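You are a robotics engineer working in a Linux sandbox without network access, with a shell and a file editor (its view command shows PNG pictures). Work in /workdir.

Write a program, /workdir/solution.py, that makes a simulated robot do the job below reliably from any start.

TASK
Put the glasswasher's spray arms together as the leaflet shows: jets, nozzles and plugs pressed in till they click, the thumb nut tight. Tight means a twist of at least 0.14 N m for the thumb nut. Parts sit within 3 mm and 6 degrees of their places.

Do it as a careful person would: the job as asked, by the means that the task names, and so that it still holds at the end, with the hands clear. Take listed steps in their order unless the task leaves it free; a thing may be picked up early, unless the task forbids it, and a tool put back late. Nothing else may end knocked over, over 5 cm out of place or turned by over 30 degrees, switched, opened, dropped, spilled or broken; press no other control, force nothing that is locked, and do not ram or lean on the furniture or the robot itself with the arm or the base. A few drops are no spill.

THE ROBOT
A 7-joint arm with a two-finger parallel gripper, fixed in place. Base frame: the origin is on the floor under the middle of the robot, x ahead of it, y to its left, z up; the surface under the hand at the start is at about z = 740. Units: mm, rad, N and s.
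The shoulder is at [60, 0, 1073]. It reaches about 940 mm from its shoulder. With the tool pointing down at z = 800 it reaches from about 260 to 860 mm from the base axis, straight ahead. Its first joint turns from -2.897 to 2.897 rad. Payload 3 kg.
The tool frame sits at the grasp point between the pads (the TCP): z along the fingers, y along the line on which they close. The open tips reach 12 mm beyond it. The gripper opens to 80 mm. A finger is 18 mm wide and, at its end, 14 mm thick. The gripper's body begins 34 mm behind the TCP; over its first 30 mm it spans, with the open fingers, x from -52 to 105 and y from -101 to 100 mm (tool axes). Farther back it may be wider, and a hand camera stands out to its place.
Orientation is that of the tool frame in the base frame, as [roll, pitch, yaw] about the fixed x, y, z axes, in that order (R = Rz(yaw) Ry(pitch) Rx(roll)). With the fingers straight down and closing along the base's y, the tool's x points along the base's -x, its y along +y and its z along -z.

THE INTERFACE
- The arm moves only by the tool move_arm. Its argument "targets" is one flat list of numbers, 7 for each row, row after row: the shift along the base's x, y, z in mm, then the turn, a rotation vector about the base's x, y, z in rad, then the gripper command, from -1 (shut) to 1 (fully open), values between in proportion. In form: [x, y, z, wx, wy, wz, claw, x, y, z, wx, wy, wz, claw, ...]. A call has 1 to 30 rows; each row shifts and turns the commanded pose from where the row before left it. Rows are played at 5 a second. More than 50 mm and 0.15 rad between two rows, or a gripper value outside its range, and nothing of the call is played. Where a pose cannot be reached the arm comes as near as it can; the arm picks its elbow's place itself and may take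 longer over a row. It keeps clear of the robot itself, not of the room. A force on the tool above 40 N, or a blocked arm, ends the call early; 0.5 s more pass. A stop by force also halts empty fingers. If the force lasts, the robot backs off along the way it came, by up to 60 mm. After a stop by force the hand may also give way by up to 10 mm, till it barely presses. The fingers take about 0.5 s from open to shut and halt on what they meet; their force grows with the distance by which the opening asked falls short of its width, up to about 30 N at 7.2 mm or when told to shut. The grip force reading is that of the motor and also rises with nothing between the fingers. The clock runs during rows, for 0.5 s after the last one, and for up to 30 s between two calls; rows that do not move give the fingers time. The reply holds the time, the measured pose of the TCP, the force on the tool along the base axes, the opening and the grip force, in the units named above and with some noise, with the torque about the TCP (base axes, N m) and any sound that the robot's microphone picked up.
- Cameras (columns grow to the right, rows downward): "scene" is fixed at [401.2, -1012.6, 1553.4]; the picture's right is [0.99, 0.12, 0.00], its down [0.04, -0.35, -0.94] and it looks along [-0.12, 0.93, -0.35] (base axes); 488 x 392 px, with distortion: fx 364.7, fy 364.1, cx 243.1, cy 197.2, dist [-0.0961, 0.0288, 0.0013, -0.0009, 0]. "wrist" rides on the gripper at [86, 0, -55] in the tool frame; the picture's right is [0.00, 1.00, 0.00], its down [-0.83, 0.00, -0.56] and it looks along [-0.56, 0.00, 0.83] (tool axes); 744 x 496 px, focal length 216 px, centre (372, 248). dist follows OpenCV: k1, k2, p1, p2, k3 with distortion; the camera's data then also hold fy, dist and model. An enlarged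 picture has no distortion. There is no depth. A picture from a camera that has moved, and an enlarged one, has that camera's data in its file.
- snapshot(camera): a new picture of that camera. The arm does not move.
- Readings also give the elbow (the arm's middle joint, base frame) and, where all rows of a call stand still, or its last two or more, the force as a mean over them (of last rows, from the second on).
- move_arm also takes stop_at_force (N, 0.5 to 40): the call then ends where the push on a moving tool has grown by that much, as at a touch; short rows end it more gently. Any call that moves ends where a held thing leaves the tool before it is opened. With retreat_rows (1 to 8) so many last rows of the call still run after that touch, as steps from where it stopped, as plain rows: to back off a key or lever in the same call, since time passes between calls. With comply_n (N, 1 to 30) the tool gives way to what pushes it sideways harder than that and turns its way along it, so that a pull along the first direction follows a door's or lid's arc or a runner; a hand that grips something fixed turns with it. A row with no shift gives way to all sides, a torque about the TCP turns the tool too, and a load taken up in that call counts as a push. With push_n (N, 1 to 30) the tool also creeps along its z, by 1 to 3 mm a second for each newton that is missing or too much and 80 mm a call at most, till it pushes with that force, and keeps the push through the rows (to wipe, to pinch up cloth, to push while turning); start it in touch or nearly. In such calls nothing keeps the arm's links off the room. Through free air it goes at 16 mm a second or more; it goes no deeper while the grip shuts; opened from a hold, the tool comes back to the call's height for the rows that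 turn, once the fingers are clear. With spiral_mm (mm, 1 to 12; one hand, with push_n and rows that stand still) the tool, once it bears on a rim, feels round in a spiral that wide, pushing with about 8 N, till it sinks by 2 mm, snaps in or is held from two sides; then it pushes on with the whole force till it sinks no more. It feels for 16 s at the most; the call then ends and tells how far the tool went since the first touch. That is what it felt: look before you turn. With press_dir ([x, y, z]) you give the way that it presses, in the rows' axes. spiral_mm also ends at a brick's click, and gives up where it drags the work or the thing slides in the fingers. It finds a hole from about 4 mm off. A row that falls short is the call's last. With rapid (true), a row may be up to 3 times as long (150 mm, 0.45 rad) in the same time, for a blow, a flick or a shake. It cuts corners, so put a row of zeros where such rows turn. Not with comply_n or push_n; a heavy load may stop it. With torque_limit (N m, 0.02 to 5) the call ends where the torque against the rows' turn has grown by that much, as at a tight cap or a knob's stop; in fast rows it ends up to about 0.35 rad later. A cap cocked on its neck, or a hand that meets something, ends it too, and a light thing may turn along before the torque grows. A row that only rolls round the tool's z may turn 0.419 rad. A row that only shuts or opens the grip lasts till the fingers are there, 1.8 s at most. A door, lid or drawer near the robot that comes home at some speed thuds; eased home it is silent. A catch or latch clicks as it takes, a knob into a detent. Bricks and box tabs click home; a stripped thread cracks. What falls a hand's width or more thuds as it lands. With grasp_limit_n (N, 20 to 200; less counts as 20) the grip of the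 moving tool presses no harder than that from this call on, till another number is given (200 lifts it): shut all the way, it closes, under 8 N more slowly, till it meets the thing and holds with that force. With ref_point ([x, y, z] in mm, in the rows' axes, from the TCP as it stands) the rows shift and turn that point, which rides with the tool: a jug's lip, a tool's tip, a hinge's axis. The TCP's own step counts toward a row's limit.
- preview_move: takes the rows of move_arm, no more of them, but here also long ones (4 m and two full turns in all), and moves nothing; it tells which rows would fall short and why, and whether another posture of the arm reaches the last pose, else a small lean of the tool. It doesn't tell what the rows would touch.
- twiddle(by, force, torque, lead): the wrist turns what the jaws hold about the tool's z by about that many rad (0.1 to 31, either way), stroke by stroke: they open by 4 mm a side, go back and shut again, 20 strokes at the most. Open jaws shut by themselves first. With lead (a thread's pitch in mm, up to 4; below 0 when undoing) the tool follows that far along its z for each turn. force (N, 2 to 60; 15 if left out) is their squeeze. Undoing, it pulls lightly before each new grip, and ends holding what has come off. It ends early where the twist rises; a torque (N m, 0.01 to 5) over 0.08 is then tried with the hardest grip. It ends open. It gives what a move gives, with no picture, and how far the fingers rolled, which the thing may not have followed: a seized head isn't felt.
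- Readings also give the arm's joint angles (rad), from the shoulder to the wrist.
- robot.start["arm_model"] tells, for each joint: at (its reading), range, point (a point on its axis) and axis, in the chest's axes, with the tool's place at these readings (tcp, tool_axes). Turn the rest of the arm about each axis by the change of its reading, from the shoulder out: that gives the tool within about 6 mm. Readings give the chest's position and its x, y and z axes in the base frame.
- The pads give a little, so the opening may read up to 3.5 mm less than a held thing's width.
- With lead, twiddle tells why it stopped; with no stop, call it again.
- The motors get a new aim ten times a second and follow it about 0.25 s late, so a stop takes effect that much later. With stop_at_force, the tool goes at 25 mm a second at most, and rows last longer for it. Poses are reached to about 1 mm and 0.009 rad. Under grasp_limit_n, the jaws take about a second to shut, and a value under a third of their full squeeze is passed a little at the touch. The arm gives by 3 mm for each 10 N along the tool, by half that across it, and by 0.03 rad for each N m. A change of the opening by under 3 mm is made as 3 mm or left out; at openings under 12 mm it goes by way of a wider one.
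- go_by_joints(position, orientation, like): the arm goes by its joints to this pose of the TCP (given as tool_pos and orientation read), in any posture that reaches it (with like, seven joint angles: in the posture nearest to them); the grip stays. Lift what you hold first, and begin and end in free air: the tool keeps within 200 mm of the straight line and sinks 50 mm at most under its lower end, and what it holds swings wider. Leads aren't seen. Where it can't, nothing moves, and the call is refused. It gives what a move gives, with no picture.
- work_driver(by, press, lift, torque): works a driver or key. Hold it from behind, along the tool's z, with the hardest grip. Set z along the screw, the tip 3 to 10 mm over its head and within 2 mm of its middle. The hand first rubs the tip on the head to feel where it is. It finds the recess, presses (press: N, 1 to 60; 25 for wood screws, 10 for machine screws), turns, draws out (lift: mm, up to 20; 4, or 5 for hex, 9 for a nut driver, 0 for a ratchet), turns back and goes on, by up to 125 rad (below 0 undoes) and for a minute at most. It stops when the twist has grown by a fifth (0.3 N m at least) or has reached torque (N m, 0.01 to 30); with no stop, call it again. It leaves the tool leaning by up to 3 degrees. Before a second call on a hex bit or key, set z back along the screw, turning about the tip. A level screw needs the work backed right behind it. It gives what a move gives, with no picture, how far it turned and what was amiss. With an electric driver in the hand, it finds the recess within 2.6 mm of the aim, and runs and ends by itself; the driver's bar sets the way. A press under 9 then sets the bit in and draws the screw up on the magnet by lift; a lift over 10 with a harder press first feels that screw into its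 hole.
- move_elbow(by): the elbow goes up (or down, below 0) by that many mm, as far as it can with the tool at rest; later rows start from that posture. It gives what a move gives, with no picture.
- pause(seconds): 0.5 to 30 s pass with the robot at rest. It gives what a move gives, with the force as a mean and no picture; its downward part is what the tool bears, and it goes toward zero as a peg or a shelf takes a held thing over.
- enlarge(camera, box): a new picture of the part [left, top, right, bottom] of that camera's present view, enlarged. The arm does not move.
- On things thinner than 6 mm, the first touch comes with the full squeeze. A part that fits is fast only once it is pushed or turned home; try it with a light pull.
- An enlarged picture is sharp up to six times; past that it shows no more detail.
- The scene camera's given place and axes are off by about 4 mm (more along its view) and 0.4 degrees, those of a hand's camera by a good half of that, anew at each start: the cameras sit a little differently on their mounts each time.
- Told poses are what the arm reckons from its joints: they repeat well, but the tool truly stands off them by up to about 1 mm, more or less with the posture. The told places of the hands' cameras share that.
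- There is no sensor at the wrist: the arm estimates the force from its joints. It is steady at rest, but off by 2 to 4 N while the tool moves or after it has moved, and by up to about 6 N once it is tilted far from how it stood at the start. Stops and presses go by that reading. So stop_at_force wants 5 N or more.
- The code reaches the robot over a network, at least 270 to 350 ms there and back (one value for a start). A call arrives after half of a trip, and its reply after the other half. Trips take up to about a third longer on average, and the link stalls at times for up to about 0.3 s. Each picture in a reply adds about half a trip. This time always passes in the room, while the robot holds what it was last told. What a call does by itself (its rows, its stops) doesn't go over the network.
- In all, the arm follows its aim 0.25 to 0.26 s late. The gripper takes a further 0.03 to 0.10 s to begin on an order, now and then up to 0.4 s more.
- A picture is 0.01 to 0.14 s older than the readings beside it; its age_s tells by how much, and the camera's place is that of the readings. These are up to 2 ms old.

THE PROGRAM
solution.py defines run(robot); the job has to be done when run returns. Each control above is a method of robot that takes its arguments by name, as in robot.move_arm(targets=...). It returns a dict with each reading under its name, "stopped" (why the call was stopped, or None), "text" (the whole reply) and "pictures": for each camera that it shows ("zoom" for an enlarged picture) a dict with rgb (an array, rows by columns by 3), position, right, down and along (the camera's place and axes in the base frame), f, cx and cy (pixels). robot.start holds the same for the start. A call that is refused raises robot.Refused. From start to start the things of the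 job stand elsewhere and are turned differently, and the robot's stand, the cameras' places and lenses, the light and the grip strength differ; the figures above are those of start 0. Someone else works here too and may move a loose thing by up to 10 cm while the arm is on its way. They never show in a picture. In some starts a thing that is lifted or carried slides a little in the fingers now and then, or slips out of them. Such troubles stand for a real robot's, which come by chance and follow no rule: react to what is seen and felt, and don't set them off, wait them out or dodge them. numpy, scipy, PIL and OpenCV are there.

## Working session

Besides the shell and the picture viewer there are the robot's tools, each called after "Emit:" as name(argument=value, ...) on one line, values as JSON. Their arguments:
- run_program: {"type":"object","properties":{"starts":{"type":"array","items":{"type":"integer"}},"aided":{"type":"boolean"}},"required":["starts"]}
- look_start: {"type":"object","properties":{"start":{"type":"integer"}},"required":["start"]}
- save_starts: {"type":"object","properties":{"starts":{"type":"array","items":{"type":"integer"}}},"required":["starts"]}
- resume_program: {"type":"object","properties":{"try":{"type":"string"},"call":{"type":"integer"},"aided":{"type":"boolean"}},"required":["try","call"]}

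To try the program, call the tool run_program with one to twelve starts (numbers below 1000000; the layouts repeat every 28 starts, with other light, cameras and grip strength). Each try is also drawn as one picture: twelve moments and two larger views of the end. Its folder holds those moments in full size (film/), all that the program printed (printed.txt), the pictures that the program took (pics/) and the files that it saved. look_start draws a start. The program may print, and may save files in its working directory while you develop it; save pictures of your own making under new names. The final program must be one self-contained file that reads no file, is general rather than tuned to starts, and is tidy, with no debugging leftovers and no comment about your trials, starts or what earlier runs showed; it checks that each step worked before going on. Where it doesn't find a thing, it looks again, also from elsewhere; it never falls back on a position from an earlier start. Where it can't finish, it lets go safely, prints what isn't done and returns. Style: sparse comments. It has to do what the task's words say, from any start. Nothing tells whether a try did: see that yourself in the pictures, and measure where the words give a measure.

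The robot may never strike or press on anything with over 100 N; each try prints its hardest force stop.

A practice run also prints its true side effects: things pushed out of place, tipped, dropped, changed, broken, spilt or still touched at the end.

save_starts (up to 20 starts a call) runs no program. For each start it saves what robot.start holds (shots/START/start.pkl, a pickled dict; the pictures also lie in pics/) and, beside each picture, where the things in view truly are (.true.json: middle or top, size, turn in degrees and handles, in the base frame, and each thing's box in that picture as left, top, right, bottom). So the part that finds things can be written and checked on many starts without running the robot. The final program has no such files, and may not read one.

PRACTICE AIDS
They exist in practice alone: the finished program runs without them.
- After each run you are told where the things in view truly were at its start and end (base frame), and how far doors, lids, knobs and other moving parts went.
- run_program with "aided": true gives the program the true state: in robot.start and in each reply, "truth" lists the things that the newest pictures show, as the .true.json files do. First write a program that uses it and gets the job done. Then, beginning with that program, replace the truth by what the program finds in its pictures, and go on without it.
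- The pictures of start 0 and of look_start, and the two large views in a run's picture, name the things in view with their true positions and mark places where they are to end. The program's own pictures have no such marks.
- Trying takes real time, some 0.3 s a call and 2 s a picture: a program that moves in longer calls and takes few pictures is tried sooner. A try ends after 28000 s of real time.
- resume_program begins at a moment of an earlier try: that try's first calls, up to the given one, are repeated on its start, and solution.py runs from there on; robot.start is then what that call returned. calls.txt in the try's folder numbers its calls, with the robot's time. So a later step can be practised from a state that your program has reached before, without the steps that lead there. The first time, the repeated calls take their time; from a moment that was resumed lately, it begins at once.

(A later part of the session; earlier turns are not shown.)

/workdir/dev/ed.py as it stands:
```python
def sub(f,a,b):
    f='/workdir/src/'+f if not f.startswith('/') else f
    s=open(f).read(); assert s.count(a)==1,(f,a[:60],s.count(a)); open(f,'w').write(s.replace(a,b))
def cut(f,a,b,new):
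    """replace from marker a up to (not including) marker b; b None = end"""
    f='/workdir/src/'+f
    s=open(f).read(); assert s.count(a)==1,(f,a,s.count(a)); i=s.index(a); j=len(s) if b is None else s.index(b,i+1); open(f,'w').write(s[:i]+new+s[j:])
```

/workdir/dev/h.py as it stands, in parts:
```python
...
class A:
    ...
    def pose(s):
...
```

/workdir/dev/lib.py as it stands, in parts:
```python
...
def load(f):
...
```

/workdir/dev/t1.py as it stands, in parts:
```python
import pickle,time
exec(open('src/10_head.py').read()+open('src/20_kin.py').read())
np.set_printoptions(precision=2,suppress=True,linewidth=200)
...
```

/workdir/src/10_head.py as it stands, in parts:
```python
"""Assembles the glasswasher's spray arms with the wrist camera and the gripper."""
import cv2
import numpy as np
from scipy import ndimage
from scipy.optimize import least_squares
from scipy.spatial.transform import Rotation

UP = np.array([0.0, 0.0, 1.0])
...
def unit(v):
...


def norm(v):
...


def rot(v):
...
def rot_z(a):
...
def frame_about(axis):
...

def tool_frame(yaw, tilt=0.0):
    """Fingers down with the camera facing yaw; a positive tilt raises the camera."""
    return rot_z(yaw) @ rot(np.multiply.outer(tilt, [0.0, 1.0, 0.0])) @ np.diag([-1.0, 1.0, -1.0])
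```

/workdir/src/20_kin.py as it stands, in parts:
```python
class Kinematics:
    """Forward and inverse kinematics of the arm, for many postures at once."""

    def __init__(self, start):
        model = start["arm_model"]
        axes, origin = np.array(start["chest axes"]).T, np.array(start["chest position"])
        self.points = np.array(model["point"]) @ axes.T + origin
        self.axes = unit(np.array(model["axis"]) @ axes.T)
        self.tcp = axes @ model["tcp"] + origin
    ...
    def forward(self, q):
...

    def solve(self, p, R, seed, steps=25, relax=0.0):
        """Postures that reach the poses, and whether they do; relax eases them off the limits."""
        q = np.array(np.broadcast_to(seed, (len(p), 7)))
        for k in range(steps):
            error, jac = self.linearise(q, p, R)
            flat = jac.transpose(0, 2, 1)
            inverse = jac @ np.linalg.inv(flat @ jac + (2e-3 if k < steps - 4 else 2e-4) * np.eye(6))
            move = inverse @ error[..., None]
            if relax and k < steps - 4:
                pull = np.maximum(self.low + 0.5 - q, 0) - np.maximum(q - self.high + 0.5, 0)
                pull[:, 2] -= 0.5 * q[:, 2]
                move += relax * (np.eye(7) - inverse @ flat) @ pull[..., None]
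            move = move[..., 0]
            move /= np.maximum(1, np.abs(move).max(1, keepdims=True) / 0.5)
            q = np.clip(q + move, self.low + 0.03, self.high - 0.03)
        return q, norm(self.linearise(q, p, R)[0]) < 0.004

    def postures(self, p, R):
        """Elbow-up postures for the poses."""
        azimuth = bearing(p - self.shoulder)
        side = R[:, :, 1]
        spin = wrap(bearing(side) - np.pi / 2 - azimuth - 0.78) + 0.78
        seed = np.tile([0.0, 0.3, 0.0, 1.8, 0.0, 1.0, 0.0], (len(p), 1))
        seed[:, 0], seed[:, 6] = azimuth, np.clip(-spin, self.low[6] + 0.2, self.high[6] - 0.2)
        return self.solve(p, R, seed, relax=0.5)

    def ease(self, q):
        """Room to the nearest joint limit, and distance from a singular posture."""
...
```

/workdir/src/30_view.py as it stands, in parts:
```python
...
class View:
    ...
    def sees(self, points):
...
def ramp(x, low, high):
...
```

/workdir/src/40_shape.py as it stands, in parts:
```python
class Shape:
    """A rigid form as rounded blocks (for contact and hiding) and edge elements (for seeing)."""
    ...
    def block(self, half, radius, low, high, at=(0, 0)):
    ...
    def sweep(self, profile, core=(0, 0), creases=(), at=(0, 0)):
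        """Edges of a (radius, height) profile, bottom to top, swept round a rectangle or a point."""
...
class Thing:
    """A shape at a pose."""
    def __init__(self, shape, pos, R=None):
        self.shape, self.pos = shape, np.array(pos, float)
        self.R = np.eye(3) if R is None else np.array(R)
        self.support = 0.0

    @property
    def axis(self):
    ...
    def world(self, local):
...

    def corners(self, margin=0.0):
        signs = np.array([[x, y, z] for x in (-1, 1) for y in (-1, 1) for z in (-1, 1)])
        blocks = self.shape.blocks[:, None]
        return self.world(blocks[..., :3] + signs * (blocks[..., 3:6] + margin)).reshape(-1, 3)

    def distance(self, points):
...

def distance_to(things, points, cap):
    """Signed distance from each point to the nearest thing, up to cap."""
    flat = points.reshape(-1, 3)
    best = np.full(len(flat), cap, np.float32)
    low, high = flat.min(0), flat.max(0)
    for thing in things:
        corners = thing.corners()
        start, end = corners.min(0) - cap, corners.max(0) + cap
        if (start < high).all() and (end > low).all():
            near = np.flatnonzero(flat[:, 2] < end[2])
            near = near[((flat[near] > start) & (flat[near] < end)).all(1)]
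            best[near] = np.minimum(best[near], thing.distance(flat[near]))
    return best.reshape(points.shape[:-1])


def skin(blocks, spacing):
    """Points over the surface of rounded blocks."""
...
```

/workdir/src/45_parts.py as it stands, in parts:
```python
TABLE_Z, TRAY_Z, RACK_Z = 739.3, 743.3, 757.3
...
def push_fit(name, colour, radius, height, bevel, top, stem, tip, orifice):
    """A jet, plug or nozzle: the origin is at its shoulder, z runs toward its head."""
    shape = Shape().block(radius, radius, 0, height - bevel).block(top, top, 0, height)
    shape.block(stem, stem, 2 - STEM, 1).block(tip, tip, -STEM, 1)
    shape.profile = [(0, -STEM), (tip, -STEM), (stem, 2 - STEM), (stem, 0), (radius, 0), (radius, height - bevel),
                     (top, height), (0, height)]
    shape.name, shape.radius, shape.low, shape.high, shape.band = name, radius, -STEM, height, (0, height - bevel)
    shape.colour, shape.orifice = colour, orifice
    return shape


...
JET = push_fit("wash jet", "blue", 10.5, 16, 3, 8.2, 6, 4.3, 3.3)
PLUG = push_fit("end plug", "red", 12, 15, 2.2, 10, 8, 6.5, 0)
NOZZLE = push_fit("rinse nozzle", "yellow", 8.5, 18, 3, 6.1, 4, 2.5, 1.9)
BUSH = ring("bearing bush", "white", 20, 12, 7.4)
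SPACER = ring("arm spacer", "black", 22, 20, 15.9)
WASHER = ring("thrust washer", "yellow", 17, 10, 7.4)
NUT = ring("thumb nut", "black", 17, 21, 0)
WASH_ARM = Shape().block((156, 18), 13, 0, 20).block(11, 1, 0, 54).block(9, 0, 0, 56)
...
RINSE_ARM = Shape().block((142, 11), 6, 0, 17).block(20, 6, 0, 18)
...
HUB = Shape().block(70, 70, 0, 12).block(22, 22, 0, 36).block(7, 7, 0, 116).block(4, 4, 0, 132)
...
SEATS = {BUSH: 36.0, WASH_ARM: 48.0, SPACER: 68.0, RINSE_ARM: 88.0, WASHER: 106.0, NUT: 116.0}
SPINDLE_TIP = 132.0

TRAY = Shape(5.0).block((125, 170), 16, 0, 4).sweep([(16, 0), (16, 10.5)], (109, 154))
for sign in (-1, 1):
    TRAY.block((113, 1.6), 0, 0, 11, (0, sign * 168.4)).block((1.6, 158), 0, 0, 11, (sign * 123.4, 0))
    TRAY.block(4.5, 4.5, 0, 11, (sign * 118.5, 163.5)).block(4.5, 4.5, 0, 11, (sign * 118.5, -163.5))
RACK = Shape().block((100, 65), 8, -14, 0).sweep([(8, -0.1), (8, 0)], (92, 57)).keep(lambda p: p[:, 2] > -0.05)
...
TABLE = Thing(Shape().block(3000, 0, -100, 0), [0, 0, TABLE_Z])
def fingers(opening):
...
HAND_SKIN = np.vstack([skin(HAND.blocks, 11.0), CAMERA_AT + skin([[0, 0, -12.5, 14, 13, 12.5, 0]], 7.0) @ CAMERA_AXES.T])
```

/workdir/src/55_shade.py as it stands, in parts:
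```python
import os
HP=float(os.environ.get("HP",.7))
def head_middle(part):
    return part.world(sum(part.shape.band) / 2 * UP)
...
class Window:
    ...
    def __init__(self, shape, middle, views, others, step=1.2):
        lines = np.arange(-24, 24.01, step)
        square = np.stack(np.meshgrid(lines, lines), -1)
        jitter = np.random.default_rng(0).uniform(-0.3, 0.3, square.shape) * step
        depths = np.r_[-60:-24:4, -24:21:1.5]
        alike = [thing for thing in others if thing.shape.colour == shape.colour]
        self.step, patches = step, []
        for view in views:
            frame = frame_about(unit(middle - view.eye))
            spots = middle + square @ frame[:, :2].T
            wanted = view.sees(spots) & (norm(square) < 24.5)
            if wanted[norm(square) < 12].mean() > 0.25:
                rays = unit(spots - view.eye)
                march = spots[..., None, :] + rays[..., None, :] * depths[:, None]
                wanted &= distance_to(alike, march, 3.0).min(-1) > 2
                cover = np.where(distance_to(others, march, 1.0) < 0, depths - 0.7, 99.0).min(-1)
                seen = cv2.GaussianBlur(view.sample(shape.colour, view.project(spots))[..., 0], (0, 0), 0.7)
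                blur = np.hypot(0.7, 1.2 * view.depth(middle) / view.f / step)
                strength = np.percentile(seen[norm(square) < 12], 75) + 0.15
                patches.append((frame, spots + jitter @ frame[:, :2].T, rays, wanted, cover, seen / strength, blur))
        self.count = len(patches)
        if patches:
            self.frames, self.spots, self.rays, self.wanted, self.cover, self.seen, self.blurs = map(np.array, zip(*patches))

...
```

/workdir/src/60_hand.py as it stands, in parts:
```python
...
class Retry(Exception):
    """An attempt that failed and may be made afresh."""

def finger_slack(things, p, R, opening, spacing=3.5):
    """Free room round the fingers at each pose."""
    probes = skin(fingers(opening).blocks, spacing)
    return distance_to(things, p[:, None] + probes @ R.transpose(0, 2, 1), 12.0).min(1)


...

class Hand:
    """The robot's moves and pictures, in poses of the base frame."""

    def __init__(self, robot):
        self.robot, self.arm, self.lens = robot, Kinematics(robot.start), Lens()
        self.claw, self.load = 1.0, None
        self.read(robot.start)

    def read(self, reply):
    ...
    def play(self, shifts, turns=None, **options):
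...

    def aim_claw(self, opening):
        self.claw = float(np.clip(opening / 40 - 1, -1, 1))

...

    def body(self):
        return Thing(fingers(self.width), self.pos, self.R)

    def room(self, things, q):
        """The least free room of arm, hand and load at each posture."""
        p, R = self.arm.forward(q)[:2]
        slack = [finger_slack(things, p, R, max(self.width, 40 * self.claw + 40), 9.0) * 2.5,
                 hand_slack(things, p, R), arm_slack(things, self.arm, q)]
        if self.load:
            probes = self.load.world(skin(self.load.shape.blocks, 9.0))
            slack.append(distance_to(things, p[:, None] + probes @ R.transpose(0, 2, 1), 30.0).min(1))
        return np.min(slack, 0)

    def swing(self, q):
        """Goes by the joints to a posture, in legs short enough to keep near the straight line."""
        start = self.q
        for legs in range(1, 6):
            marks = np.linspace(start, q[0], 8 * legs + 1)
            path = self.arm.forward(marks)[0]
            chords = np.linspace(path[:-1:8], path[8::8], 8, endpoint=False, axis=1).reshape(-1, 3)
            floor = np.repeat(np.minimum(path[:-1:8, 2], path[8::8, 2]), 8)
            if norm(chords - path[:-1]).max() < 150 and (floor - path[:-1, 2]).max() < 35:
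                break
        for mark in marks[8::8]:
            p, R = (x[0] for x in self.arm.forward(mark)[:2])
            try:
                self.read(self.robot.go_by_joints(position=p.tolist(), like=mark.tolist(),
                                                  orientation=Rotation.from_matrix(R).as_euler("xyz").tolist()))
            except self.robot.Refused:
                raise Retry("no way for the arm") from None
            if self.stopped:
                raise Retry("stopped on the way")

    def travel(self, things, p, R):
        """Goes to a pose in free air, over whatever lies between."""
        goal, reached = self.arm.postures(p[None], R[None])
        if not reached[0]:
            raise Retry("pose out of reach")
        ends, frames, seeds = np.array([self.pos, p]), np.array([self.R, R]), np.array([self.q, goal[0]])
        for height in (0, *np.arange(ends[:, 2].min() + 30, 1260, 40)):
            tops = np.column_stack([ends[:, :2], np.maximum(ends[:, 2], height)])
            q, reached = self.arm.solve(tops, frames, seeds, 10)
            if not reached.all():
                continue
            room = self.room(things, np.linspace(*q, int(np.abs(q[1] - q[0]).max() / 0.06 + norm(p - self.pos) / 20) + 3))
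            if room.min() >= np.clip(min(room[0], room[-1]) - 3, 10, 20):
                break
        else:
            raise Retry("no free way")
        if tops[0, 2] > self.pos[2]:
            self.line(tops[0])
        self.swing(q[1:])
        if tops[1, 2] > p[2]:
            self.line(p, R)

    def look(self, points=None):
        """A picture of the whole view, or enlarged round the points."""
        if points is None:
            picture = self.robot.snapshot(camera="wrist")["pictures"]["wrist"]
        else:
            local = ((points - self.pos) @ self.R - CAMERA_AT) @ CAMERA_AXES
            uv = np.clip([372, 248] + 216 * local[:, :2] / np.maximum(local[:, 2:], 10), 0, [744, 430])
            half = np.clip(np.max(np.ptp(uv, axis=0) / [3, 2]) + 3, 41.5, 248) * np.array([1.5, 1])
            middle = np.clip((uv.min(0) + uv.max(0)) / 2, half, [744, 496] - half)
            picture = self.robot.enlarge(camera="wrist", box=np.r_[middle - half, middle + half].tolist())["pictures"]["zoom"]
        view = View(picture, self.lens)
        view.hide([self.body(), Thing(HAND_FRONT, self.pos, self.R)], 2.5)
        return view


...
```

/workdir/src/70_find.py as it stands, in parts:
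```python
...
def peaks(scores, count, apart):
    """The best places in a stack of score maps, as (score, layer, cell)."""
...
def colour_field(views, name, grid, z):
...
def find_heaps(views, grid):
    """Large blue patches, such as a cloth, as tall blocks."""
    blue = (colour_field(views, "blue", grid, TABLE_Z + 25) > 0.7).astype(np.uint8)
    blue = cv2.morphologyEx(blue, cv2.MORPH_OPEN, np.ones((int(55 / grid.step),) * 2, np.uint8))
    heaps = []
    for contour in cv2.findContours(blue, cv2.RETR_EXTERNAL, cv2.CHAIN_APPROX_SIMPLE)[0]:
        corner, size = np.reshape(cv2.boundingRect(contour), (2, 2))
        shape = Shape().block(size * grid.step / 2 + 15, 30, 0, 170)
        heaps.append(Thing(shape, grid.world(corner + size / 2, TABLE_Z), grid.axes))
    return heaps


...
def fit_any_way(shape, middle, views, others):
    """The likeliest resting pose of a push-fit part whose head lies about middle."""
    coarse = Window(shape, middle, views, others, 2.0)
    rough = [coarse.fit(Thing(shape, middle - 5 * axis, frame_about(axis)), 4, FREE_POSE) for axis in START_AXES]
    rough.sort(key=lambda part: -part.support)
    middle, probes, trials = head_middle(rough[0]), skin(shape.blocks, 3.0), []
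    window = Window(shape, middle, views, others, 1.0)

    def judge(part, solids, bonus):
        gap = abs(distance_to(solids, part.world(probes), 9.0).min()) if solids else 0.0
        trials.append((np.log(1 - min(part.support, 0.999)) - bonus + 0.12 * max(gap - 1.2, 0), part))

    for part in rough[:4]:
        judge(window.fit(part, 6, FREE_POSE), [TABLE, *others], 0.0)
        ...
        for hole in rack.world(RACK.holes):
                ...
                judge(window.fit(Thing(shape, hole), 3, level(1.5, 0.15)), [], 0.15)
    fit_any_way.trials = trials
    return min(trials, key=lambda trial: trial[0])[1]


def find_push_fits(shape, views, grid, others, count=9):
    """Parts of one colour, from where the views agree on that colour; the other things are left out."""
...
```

View /workdir/pics/m.png

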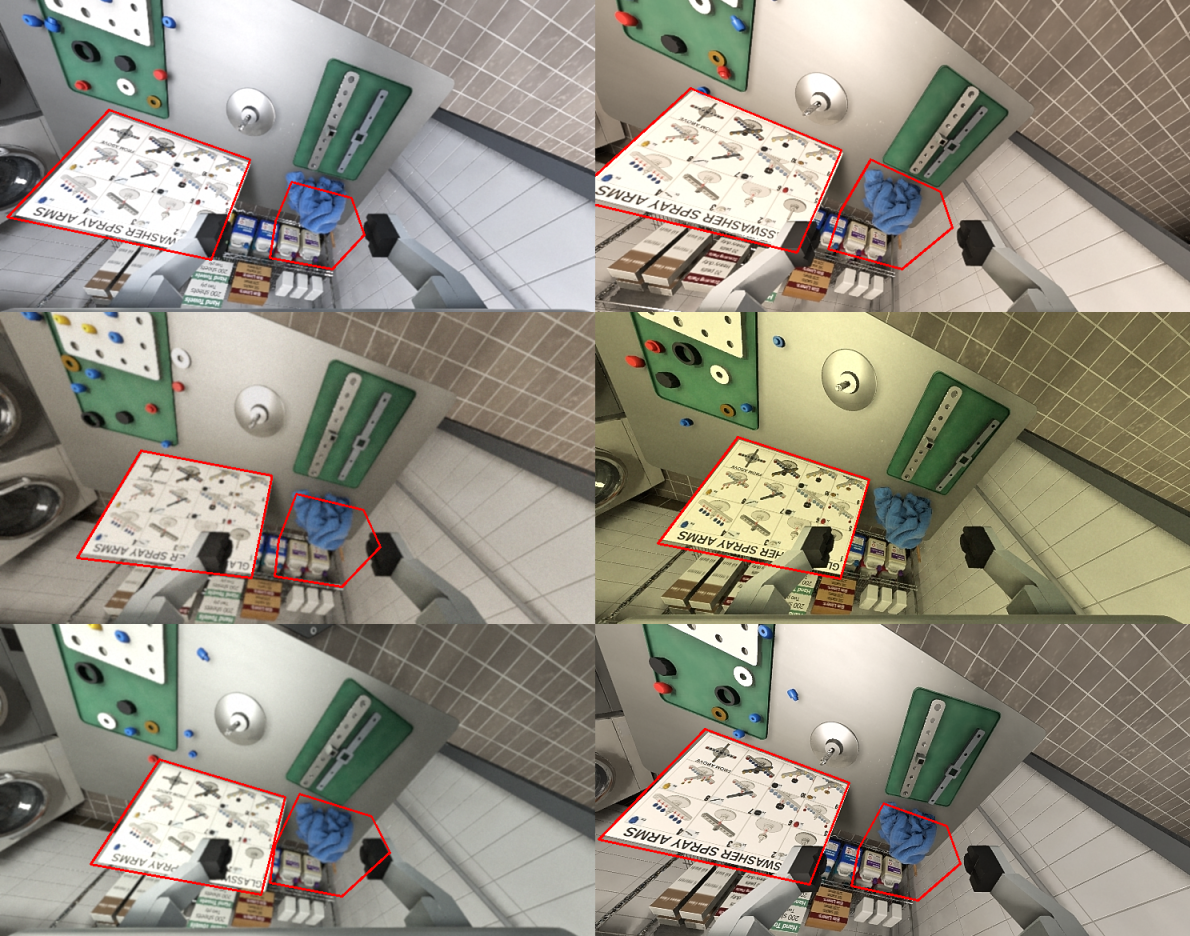

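```bash
cd /workdir && python3 - <<'E'
exec(open('dev/ed.py').read())
# ---- kinematics: keep off mast and head
sub('20_kin.py','class Kinematics:','''MAST, HEAD = np.array([-174.0, 186.0]), np.array([-115.0, 175.0, 1550.0])


class Kinematics:''')
sub('20_kin.py','steps=25, relax=0.0):','steps=25, swivel=None):')
sub('20_kin.py','relax eases them off the limits."""','with swivel the elbow is steered too."""')
sub('20_kin.py','if relax and k','if swivel is not None and k')
sub('20_kin.py','0.5 * q[:, 2]','0.5 * (q[:, 2] - swivel)')
sub('20_kin.py','move += relax *','move += 0.5 *')
sub('20_kin.py','''        return self.solve(p, R, seed, relax=0.5)
''','''        q, reached = self.solve(p, R, seed, swivel=0.0)
        for swivel in (0.35, 0.7, 1.05):
            tight = reached & (self.own_room(q) < 15)
            if tight.any():
                q[tight], reached[tight] = self.solve(p[tight], R[tight], q[tight], swivel=swivel)
        return q, reached & (self.own_room(q) > 0)

    def own_room(self, q):
        """Spare distance from the forearm to the robot's mast and head."""
        joints = self.forward(q)[2]
        limb = np.linspace(joints[:, 3], joints[:, 5], 8, axis=1)
        return np.minimum(norm(limb[..., :2] - MAST) - 110, norm(limb - HEAD) - 210).min(1)
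''')
sub('10_head.py','def tool_frame','''def turn_onto(a, b):
    """The least rotation that takes the direction a to b."""
    return rot(unit(np.cross(a, b)) * np.arccos(np.clip(a @ b, -1, 1)))


def tool_frame''')
sub('10_head.py','import cv2\n','from types import SimpleNamespace\n\nimport cv2\n')
sub('10_head.py','from scipy.optimize import least_squares\n','')
# ---- shapes
sub('40_shape.py','''        self.support = 0.0
''','''        self.support, self.views = 0.0, []
''')
sub('40_shape.py','''    def corners(self''','''    def copy(self):
        return Thing(self.shape, self.pos, self.R)

    def corners(self''')
sub('40_shape.py','''def distance_to(''','''def merged(parts):
    """One shape from things that stand square to its axes."""
    shape = Shape()
    for part in parts:
        blocks, edges = part.shape.blocks.copy(), part.shape.edges @ part.R.T
        blocks[:, :3], blocks[:, 3:6] = part.world(blocks[:, :3]), blocks[:, 3:6] @ np.abs(part.R.T)
        edges[:, 0] += part.pos
        shape.blocks, shape.edges = np.vstack([shape.blocks, blocks]), np.concatenate([shape.edges, edges])
        shape.creases = np.r_[shape.creases, part.shape.creases]
    return shape


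def distance_to(''')
sub('40_shape.py','''    low, high = flat.min(0), flat.max(0)
''','''    low, high = flat.min(0, initial=np.inf), flat.max(0, initial=-np.inf)
''')
sub('45_parts.py','''    shape = Shape().block(radius, radius, 0, height - bevel).block(top, top, 0, height)
''','''    shape = Shape(2.5).sweep([(radius, 0), (radius, height - bevel), (top, height)])
    shape.block(radius, radius, 0, height - bevel).block(top, top, 0, height)
''')
cut('45_parts.py','SEATS = ','TRAY = ','''SPINDLE_TIP = 132.0
STACK = {BUSH: 36.0, WASH_ARM: 48.0, SPACER: 68.0, RINSE_ARM: 88.0, WASHER: 106.0, NUT: 116.0}
KIT = {WASH_ARM: 1, RINSE_ARM: 1, BUSH: 1, SPACER: 1, WASHER: 1, NUT: 1, JET: 6, PLUG: 2, NOZZLE: 4}
ARMS = (WASH_ARM, RINSE_ARM)

''')
sub('55_shade.py','import os\nHP=float(os.environ.get("HP",.7))\n','')
sub('55_shade.py','HP * ','0.7 * ')
sub('55_shade.py','depths = np.r_[-60:-24:4, -24:21:1.5]','depths = np.r_[-60:-24:4, -24:21:1.5, 21:140:7]')
sub('55_shade.py','cover = np.where(distance_to(others, march, 1.0) < 0, depths - 0.7, 99.0).min(-1)','cover = np.where(distance_to(others, march[:, :, :39], 1.0) < 0, depths[:39] - 0.7, 99.0).min(-1)')
# ---- hand
cut('60_hand.py','def finger_slack','class Hand','''def slack(things, probes, p, R, cap):
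    """Free room round points that ride with the tool, at each pose."""
    return distance_to(things, p[:, None] + probes @ R.transpose(0, 2, 1), cap).min(1)


def arm_slack(things, arm, q):
    p, R, joints, _ = arm.forward(q)
    wrist, elbow = joints[:, 5], joints[:, 3]
    balls = [p - depth * R[:, :, 2] for depth in (135, 180, 225)] + [wrist + k * (elbow - wrist) for k in (0, 0.25, 0.5)]
    return (distance_to(things, np.stack(balls, 1), 120.0) - [52, 54, 62, 75, 72, 72]).min(1)


''')
cut('60_hand.py','    def aim_claw','    def body','''    def feel_to(self, goal, R=None, step=5.0, force=9.0):
        """A slow move that ends at a touch; tells whether it got there."""
        self.line(goal, R, step, stop_at_force=force)
        return norm(goal - self.pos) < 1.5

    def rise(self, height):
        self.line(self.pos + height * UP, step=20.0)

    def aim_claw(self, opening):
        self.claw = float(np.clip(opening / 40 - 1, -1, 1))

    def grip(self, opening):
        self.aim_claw(opening)
        self.play(np.zeros((1, 3)))

    def holds(self):
        return self.claw == -1 and self.width > 8

''')
cut('60_hand.py','        slack = [finger','    def swing','''        tips = skin(fingers(max(self.width, 40 * self.claw + 40)).blocks, 9.0)
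        rooms = [slack(things, probes, p, R, 30.0) for probes in (tips, HAND_SKIN)]
        if self.load:
            rooms.append(slack(things, self.load.world(skin(self.load.shape.blocks, 9.0)), p, R, 30.0))
        return np.min([*rooms, arm_slack(things, self.arm, q), self.arm.own_room(q) + 30], 0)

''')
cut('60_hand.py','    def travel','    def look','''    def travel(self, things, p, R, like=None):
        """Goes to a pose in free air, over whatever lies between."""
        goal, reached = self.arm.postures(p[None], R[None]) if like is None else self.arm.solve(p[None], R[None], like)
        if not reached[0]:
            raise Retry("pose out of reach")
        ends, frames, seeds = np.array([self.pos, p]), np.array([self.R, R]), np.array([self.q, goal[0]])
        for height in (0, *np.arange(ends[:, 2].min() + 20, 1260, 25)):
            tops = np.column_stack([ends[:, :2], np.maximum(ends[:, 2], height)])
            q, reached = self.arm.solve(tops, frames, seeds, 10)
            marks = int(np.abs(q[1] - q[0]).max() / 0.06 + norm(p - self.pos) / 20) + 3
            if reached.all() and self.room(things, np.linspace(*q, marks)).min() > 16:
                break
        else:
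            raise Retry("no free way")
        if tops[0, 2] > self.pos[2]:
            self.rise(tops[0, 2] - self.pos[2])
        self.swing(q[1:])
        if tops[1, 2] > p[2] + 60:
            self.line(p + 50 * UP, R, 12.0)
        if tops[1, 2] > p[2] and not self.feel_to(p, R, force=12.0) and norm(p - self.pos) > 5:
            raise Retry("stopped on the way down")

''')
sub('60_hand.py','self.R)], 2.5)','self.R)], 1.2)')
sub('70_find.py','    fit_any_way.trials = trials\n','')
sub('70_find.py','TABLE_Z + 25) > 0.7','TABLE_Z + 25) > 0.3')
cut('70_find.py','def find_push_fits',None,'''def nearby(things, point, reach=50.0):
    return [thing for thing in things if thing is not TABLE and thing.distance(point) < reach]


def find_push_fits(shape, views, grid, others, count, top=44.0):
    """Parts of one colour, from where the views agree on that colour; the other things are left out."""
    heights = TABLE_Z + np.arange(2, top, 3.0)
    volume = np.array([colour_field(views, shape.colour, grid, z) for z in heights]) ** 2
    volume = ndimage.uniform_filter(volume, [3, *[int(1.3 * shape.radius / grid.step)] * 2], mode="constant")
    volume -= ndimage.uniform_filter(volume.max(0), int(70 / grid.step))
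    solids, found = [thing for thing in others if thing.shape not in (TRAY, RACK, TABLE.shape, HUB, *ARMS)], []

    def estimate(middle, rest):
        shown = [view for view in views if view.sees(middle)]
        part = fit_any_way(shape, middle, shown, nearby(others + rest, middle))
        part.views = shown
        part.support *= len(shown) > 1 and distance_to(solids + rest, head_middle(part), 5.0) > 3
        return part

    for score, layer, cell in peaks(volume, count + 14, 1.5 * shape.radius / grid.step):
        middle = grid.world(cell, heights[layer])
        if score > 0.1 and len(found) < count + 2 and distance_to(solids + found, middle, 5.0) > 3:
            found += [part for part in [estimate(middle, found)] if part.support > 0.45]
    for k, part in enumerate(found):
        rest = found[:k] + found[k + 1:]
        if nearby(rest, head_middle(part), 32):
            found[k] = estimate(head_middle(part), rest)
    return sorted((part for part in found if part.support > 0.7), key=lambda part: -part.support)[:count]


''')
open('src/75_plan.py','w').write('''SPINS = rot_z(np.radians(np.arange(0, 360, 12)))
HALF_TURNS = rot_z(np.array([0, np.pi]))
HOVER = 65.0
TILTS = np.radians([0, 12, -12, 24, -24, 33, 39, -33, 45, -39, -45, 52, -52, 60, -60, 68, 76, 84, 90])


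def side_grip(shape, tilt, cost, spread=9):
    """The ways to pinch a round part's side with the hand at one tilt to its axis."""
    turn, (low, high) = tool_frame(0.0, tilt), shape.band
    spots = np.array([[x, 0, z] for x in np.arange(-spread, spread + 1, 3.0) for z in np.arange(-1, 15.1, 1.5)])
    line = spots[:, None] + np.linspace(-0.5, 0.5, 31)[:, None] * (high - low) * turn[2]
    touch = ((np.abs(line[..., 0]) < 7.8) & (line[..., 2] < 11)).mean(1) * (high - low)
    costs = ramp(touch, 11, 4) ** 2 + 0.025 * np.abs(spots[:, 0]) + 0.004 * spots[:, 2]
    return SimpleNamespace(turn=turn, places=((low + high) / 2 * UP - spots @ turn.T)[touch > 4], costs=costs[touch > 4],
                           width=2 * shape.radius, cost=cost, spins=SPINS, skew=np.eye(3))


def end_grip(shape, skew):
    """The ways to pinch a part end to end, the jaws skewed to its axis."""
    turn = np.array([[1.0, 0, 0], [0, 0, -1], [0, 1, 0]])
    spots = np.array([[x, 0, z] for x in np.arange(-7.5, 7.6, 1.5) for z in np.arange(5, 12.1, 1.4)])
    costs = ramp(spots[:, 2], 8, 12) ** 2 + ramp(np.abs(spots[:, 0]), 2, 9) ** 2
    return SimpleNamespace(turn=turn, places=(shape.low + shape.high) / 2 * UP - spots @ turn.T, costs=costs,
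                           width=shape.high - shape.low, cost=0.5 + 2 * abs(skew), spins=SPINS, skew=rot_z(skew))


def bar_grip(yaw, tilt, heights, width):
    return SimpleNamespace(turn=tool_frame(yaw, tilt), places=np.outer(heights, UP), costs=0.1 * np.arange(len(heights)),
                           width=width, cost=2 * abs(tilt), spins=HALF_TURNS, skew=np.eye(3))


def fitting_grips(shape):
    """Grips with which a thing can be put in its place, the handiest first."""
    if shape is WASH_ARM:
        return [bar_grip(yaw, tilt, (55, 57), 22.0) for tilt in (0, -0.2, 0.3) for yaw in (np.pi / 2, 0)]
    if shape is RINSE_ARM:
        return [bar_grip(0, tilt, (15.5, 17.5), 40.0) for tilt in (0, -0.2, 0.3)]
    if shape is NUT:
        return [side_grip(shape, 0.0, 0.0, 0)]
    return [side_grip(shape, tilt, 0.7 * abs(tilt) + 0.15 * (tilt < 0)) for tilt in TILTS]


def moving_grips(shape):
    """Grips with which a part can be laid aside."""
    grips = [side_grip(shape, tilt, 0.0) for tilt in np.radians(np.arange(-180, 180, 7.5))]
    return grips + [end_grip(shape, skew) for skew in (0, 0.1, -0.1, 0.2, -0.2, 0.3, -0.3) if shape.profile]


def rate(arm, things, origins, frames, turn, places, width, margin=6.0):
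    """The cost of the hand's pose for each place of a grip and each frame of the thing, and the postures."""
    R, p = frames @ turn, origins + (frames @ places.T).transpose(2, 0, 1)
    crowd, strain, q = np.zeros(p.shape[:2]), np.zeros(len(R)), np.zeros((len(R), 7))
    crowd[:, (R[:, 2, 2] > 0.05) | (np.abs(R[:, 2, 1]) > 0.3)] = np.inf

    def check(probes, rise, least, ample):
        k, s = np.nonzero(np.isfinite(crowd))
        room = slack(things, probes, p[k, s] + rise * UP, R[s], ample)
        crowd[k, s] = np.maximum(crowd[k, s], np.where(room < least, np.inf, 1.5 * ramp(room, ample, least) ** 2))

    wide, shut = fingers(width + margin).blocks, fingers(width).blocks
    check(skin(wide, 30.0), 0, 0.7, 3.0)
    check(HAND_SKIN[::9], 0, 3.0, 12.0)
    live = np.flatnonzero(np.isfinite(crowd).any(0))
    if len(live):
        middle = p[:, live].mean(0)
        q[live], reached = arm.postures(middle, R[live])
        above, lifted = arm.solve(middle + HOVER * UP, R[live], q[live], 10)
        limit, poise = np.minimum(arm.ease(q[live]), arm.ease(above))
        room = arm_slack(things, arm, q[live])
        strain[live] = (ramp(limit, 0.4, 0.08) ** 2 + 1.5 * ramp(poise, 0.16, 0.04) ** 2 + ramp(room, 40, 8) ** 2
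                        + 0.3 * (1 + R[live, 2, 2]) + 2 * np.abs(R[live, 2, 1]) + 0.02 * np.abs(q[live, 6]))
        crowd[:, live[~(reached & lifted & (limit > 0.07) & (poise > 0.035) & (room > 6))]] = np.inf
    check(skin(wide, 3.5), 0, 0.7, 3.0)
    check(skin(shut[[0, 3]], 3.5), 0, 0.7, 3.0)
    check(HAND_SKIN, 0, 3.0, 12.0)
    for rise in (8, 20, 40):
        check(skin(wide, 6.0), rise, 0.7, 3.0)
    for rise in (35, 70):
        check(HAND_SKIN[::2], rise, 3.0, 12.0)
    return crowd + strain, q


def goal_set(origins, frames, costs, lifts):
    """Poses in which a thing may be let go, from one of several heights above them."""
    count = len(frames)
    return SimpleNamespace(origins=np.broadcast_to(origins, (count, 3)), frames=np.array(frames),
                           costs=np.broadcast_to(costs, count), lifts=lifts)


def plan_move(arm, things, part, grips, goals, bound=np.inf):
    """The cheapest way to take a thing and bring it to one of the goals, or None."""
    best, own = None, part.R if part.shape in ARMS else frame_about(part.axis) @ rot_z(np.pi / 2)
    for grip in grips:
        if grip.cost + 0.3 > bound:
            continue
        frames = own @ (grip.spins @ rot_z(np.pi / 2) if abs(grip.turn[2, 1]) > 0.5 else grip.spins)
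        centre = (part.shape.low + part.shape.high) / 2 * UP if part.shape.profile else 0 * UP
        skew = grip.turn @ grip.skew @ grip.turn.T
        places = centre + (grip.places - centre) @ skew.T
        take, take_q = rate(arm, things, part.pos, frames, skew @ grip.turn, places, grip.width)
        so_far = grip.cost + grip.costs + take.min(1)
        chosen = [k for k in np.argsort(so_far)[:10] if so_far[k] < bound]
        for lift, lift_cost in goals.lifts:
            chosen = [k for k in chosen if so_far[k] + lift_cost + goals.costs.min() < bound]
            if not chosen:
                break
            put, put_q = rate(arm, things, goals.origins + lift * UP, goals.frames, grip.turn, grip.places[chosen], grip.width)
            total = so_far[chosen, None] + put + goals.costs + lift_cost
            row, goal = np.unravel_index(total.argmin(), total.shape)
            if total[row, goal] < bound:
                k, bound = chosen[row], total[row, goal]
                spin = take[k].argmin()
                local = part.R.T @ frames[spin]
                best = SimpleNamespace(cost=bound, part=part, width=grip.width, goal=goal, lift=lift,
                                       take_at=local @ places[k], take_turn=local @ skew @ grip.turn, take_q=take_q[spin],
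                                       held=Thing(part.shape, -grip.places[k] @ grip.turn, grip.turn.T),
                                       target=Thing(part.shape, goals.origins[goal], goals.frames[goal]), put_q=put_q[goal])
    return best


''')
E
python3 - <<'E'
exec(open('/workdir/dev/lib.py').read())
print(len(HAND_SKIN),len(skin(fingers(27).blocks,3.5)),len(skin(fingers(27).blocks,30)))
g=side_grip(JET,0,0); print(len(g.places)); g=side_grip(JET,.78,0); print(len(g.places))
E
grep -h -i -E "twiddle|twist" runs/01[0-4]*/calls.txt runs/01[0-4]*/printed.txt runs/01[0-4]*/log.txt 2>/dev/null | cut -c1-420 | tail -6
```

```text
1014 1116 48
50
64
188 437.4 s twiddle
190 450.6 s twiddle
tw 437.4 [485.3, 575.7, 882.0] [-0.2, -0.4, 0.5] [-0.11, 0.08, -0.02] 52.0 0.1 the twist at the wrist rose to the torque ask ['fingers rolled: 5.463', 'strokes: 4']
stopped: the twist at the wrist rose to the torque asked for [3.141, -0.01, 3.128]
tw 450.6 [484.8, 576.0, 882.2] [-2.2, 0.1, 0.9] [-0.2, -0.06, -0.11] 54.4 0.0 the twist at the wrist rose to the torque ask ['fingers rolled: 0.0', 'strokes: 2']
stopped: the twist at the wrist rose to the torque asked for [3.142, -0.011, 3.095]
```

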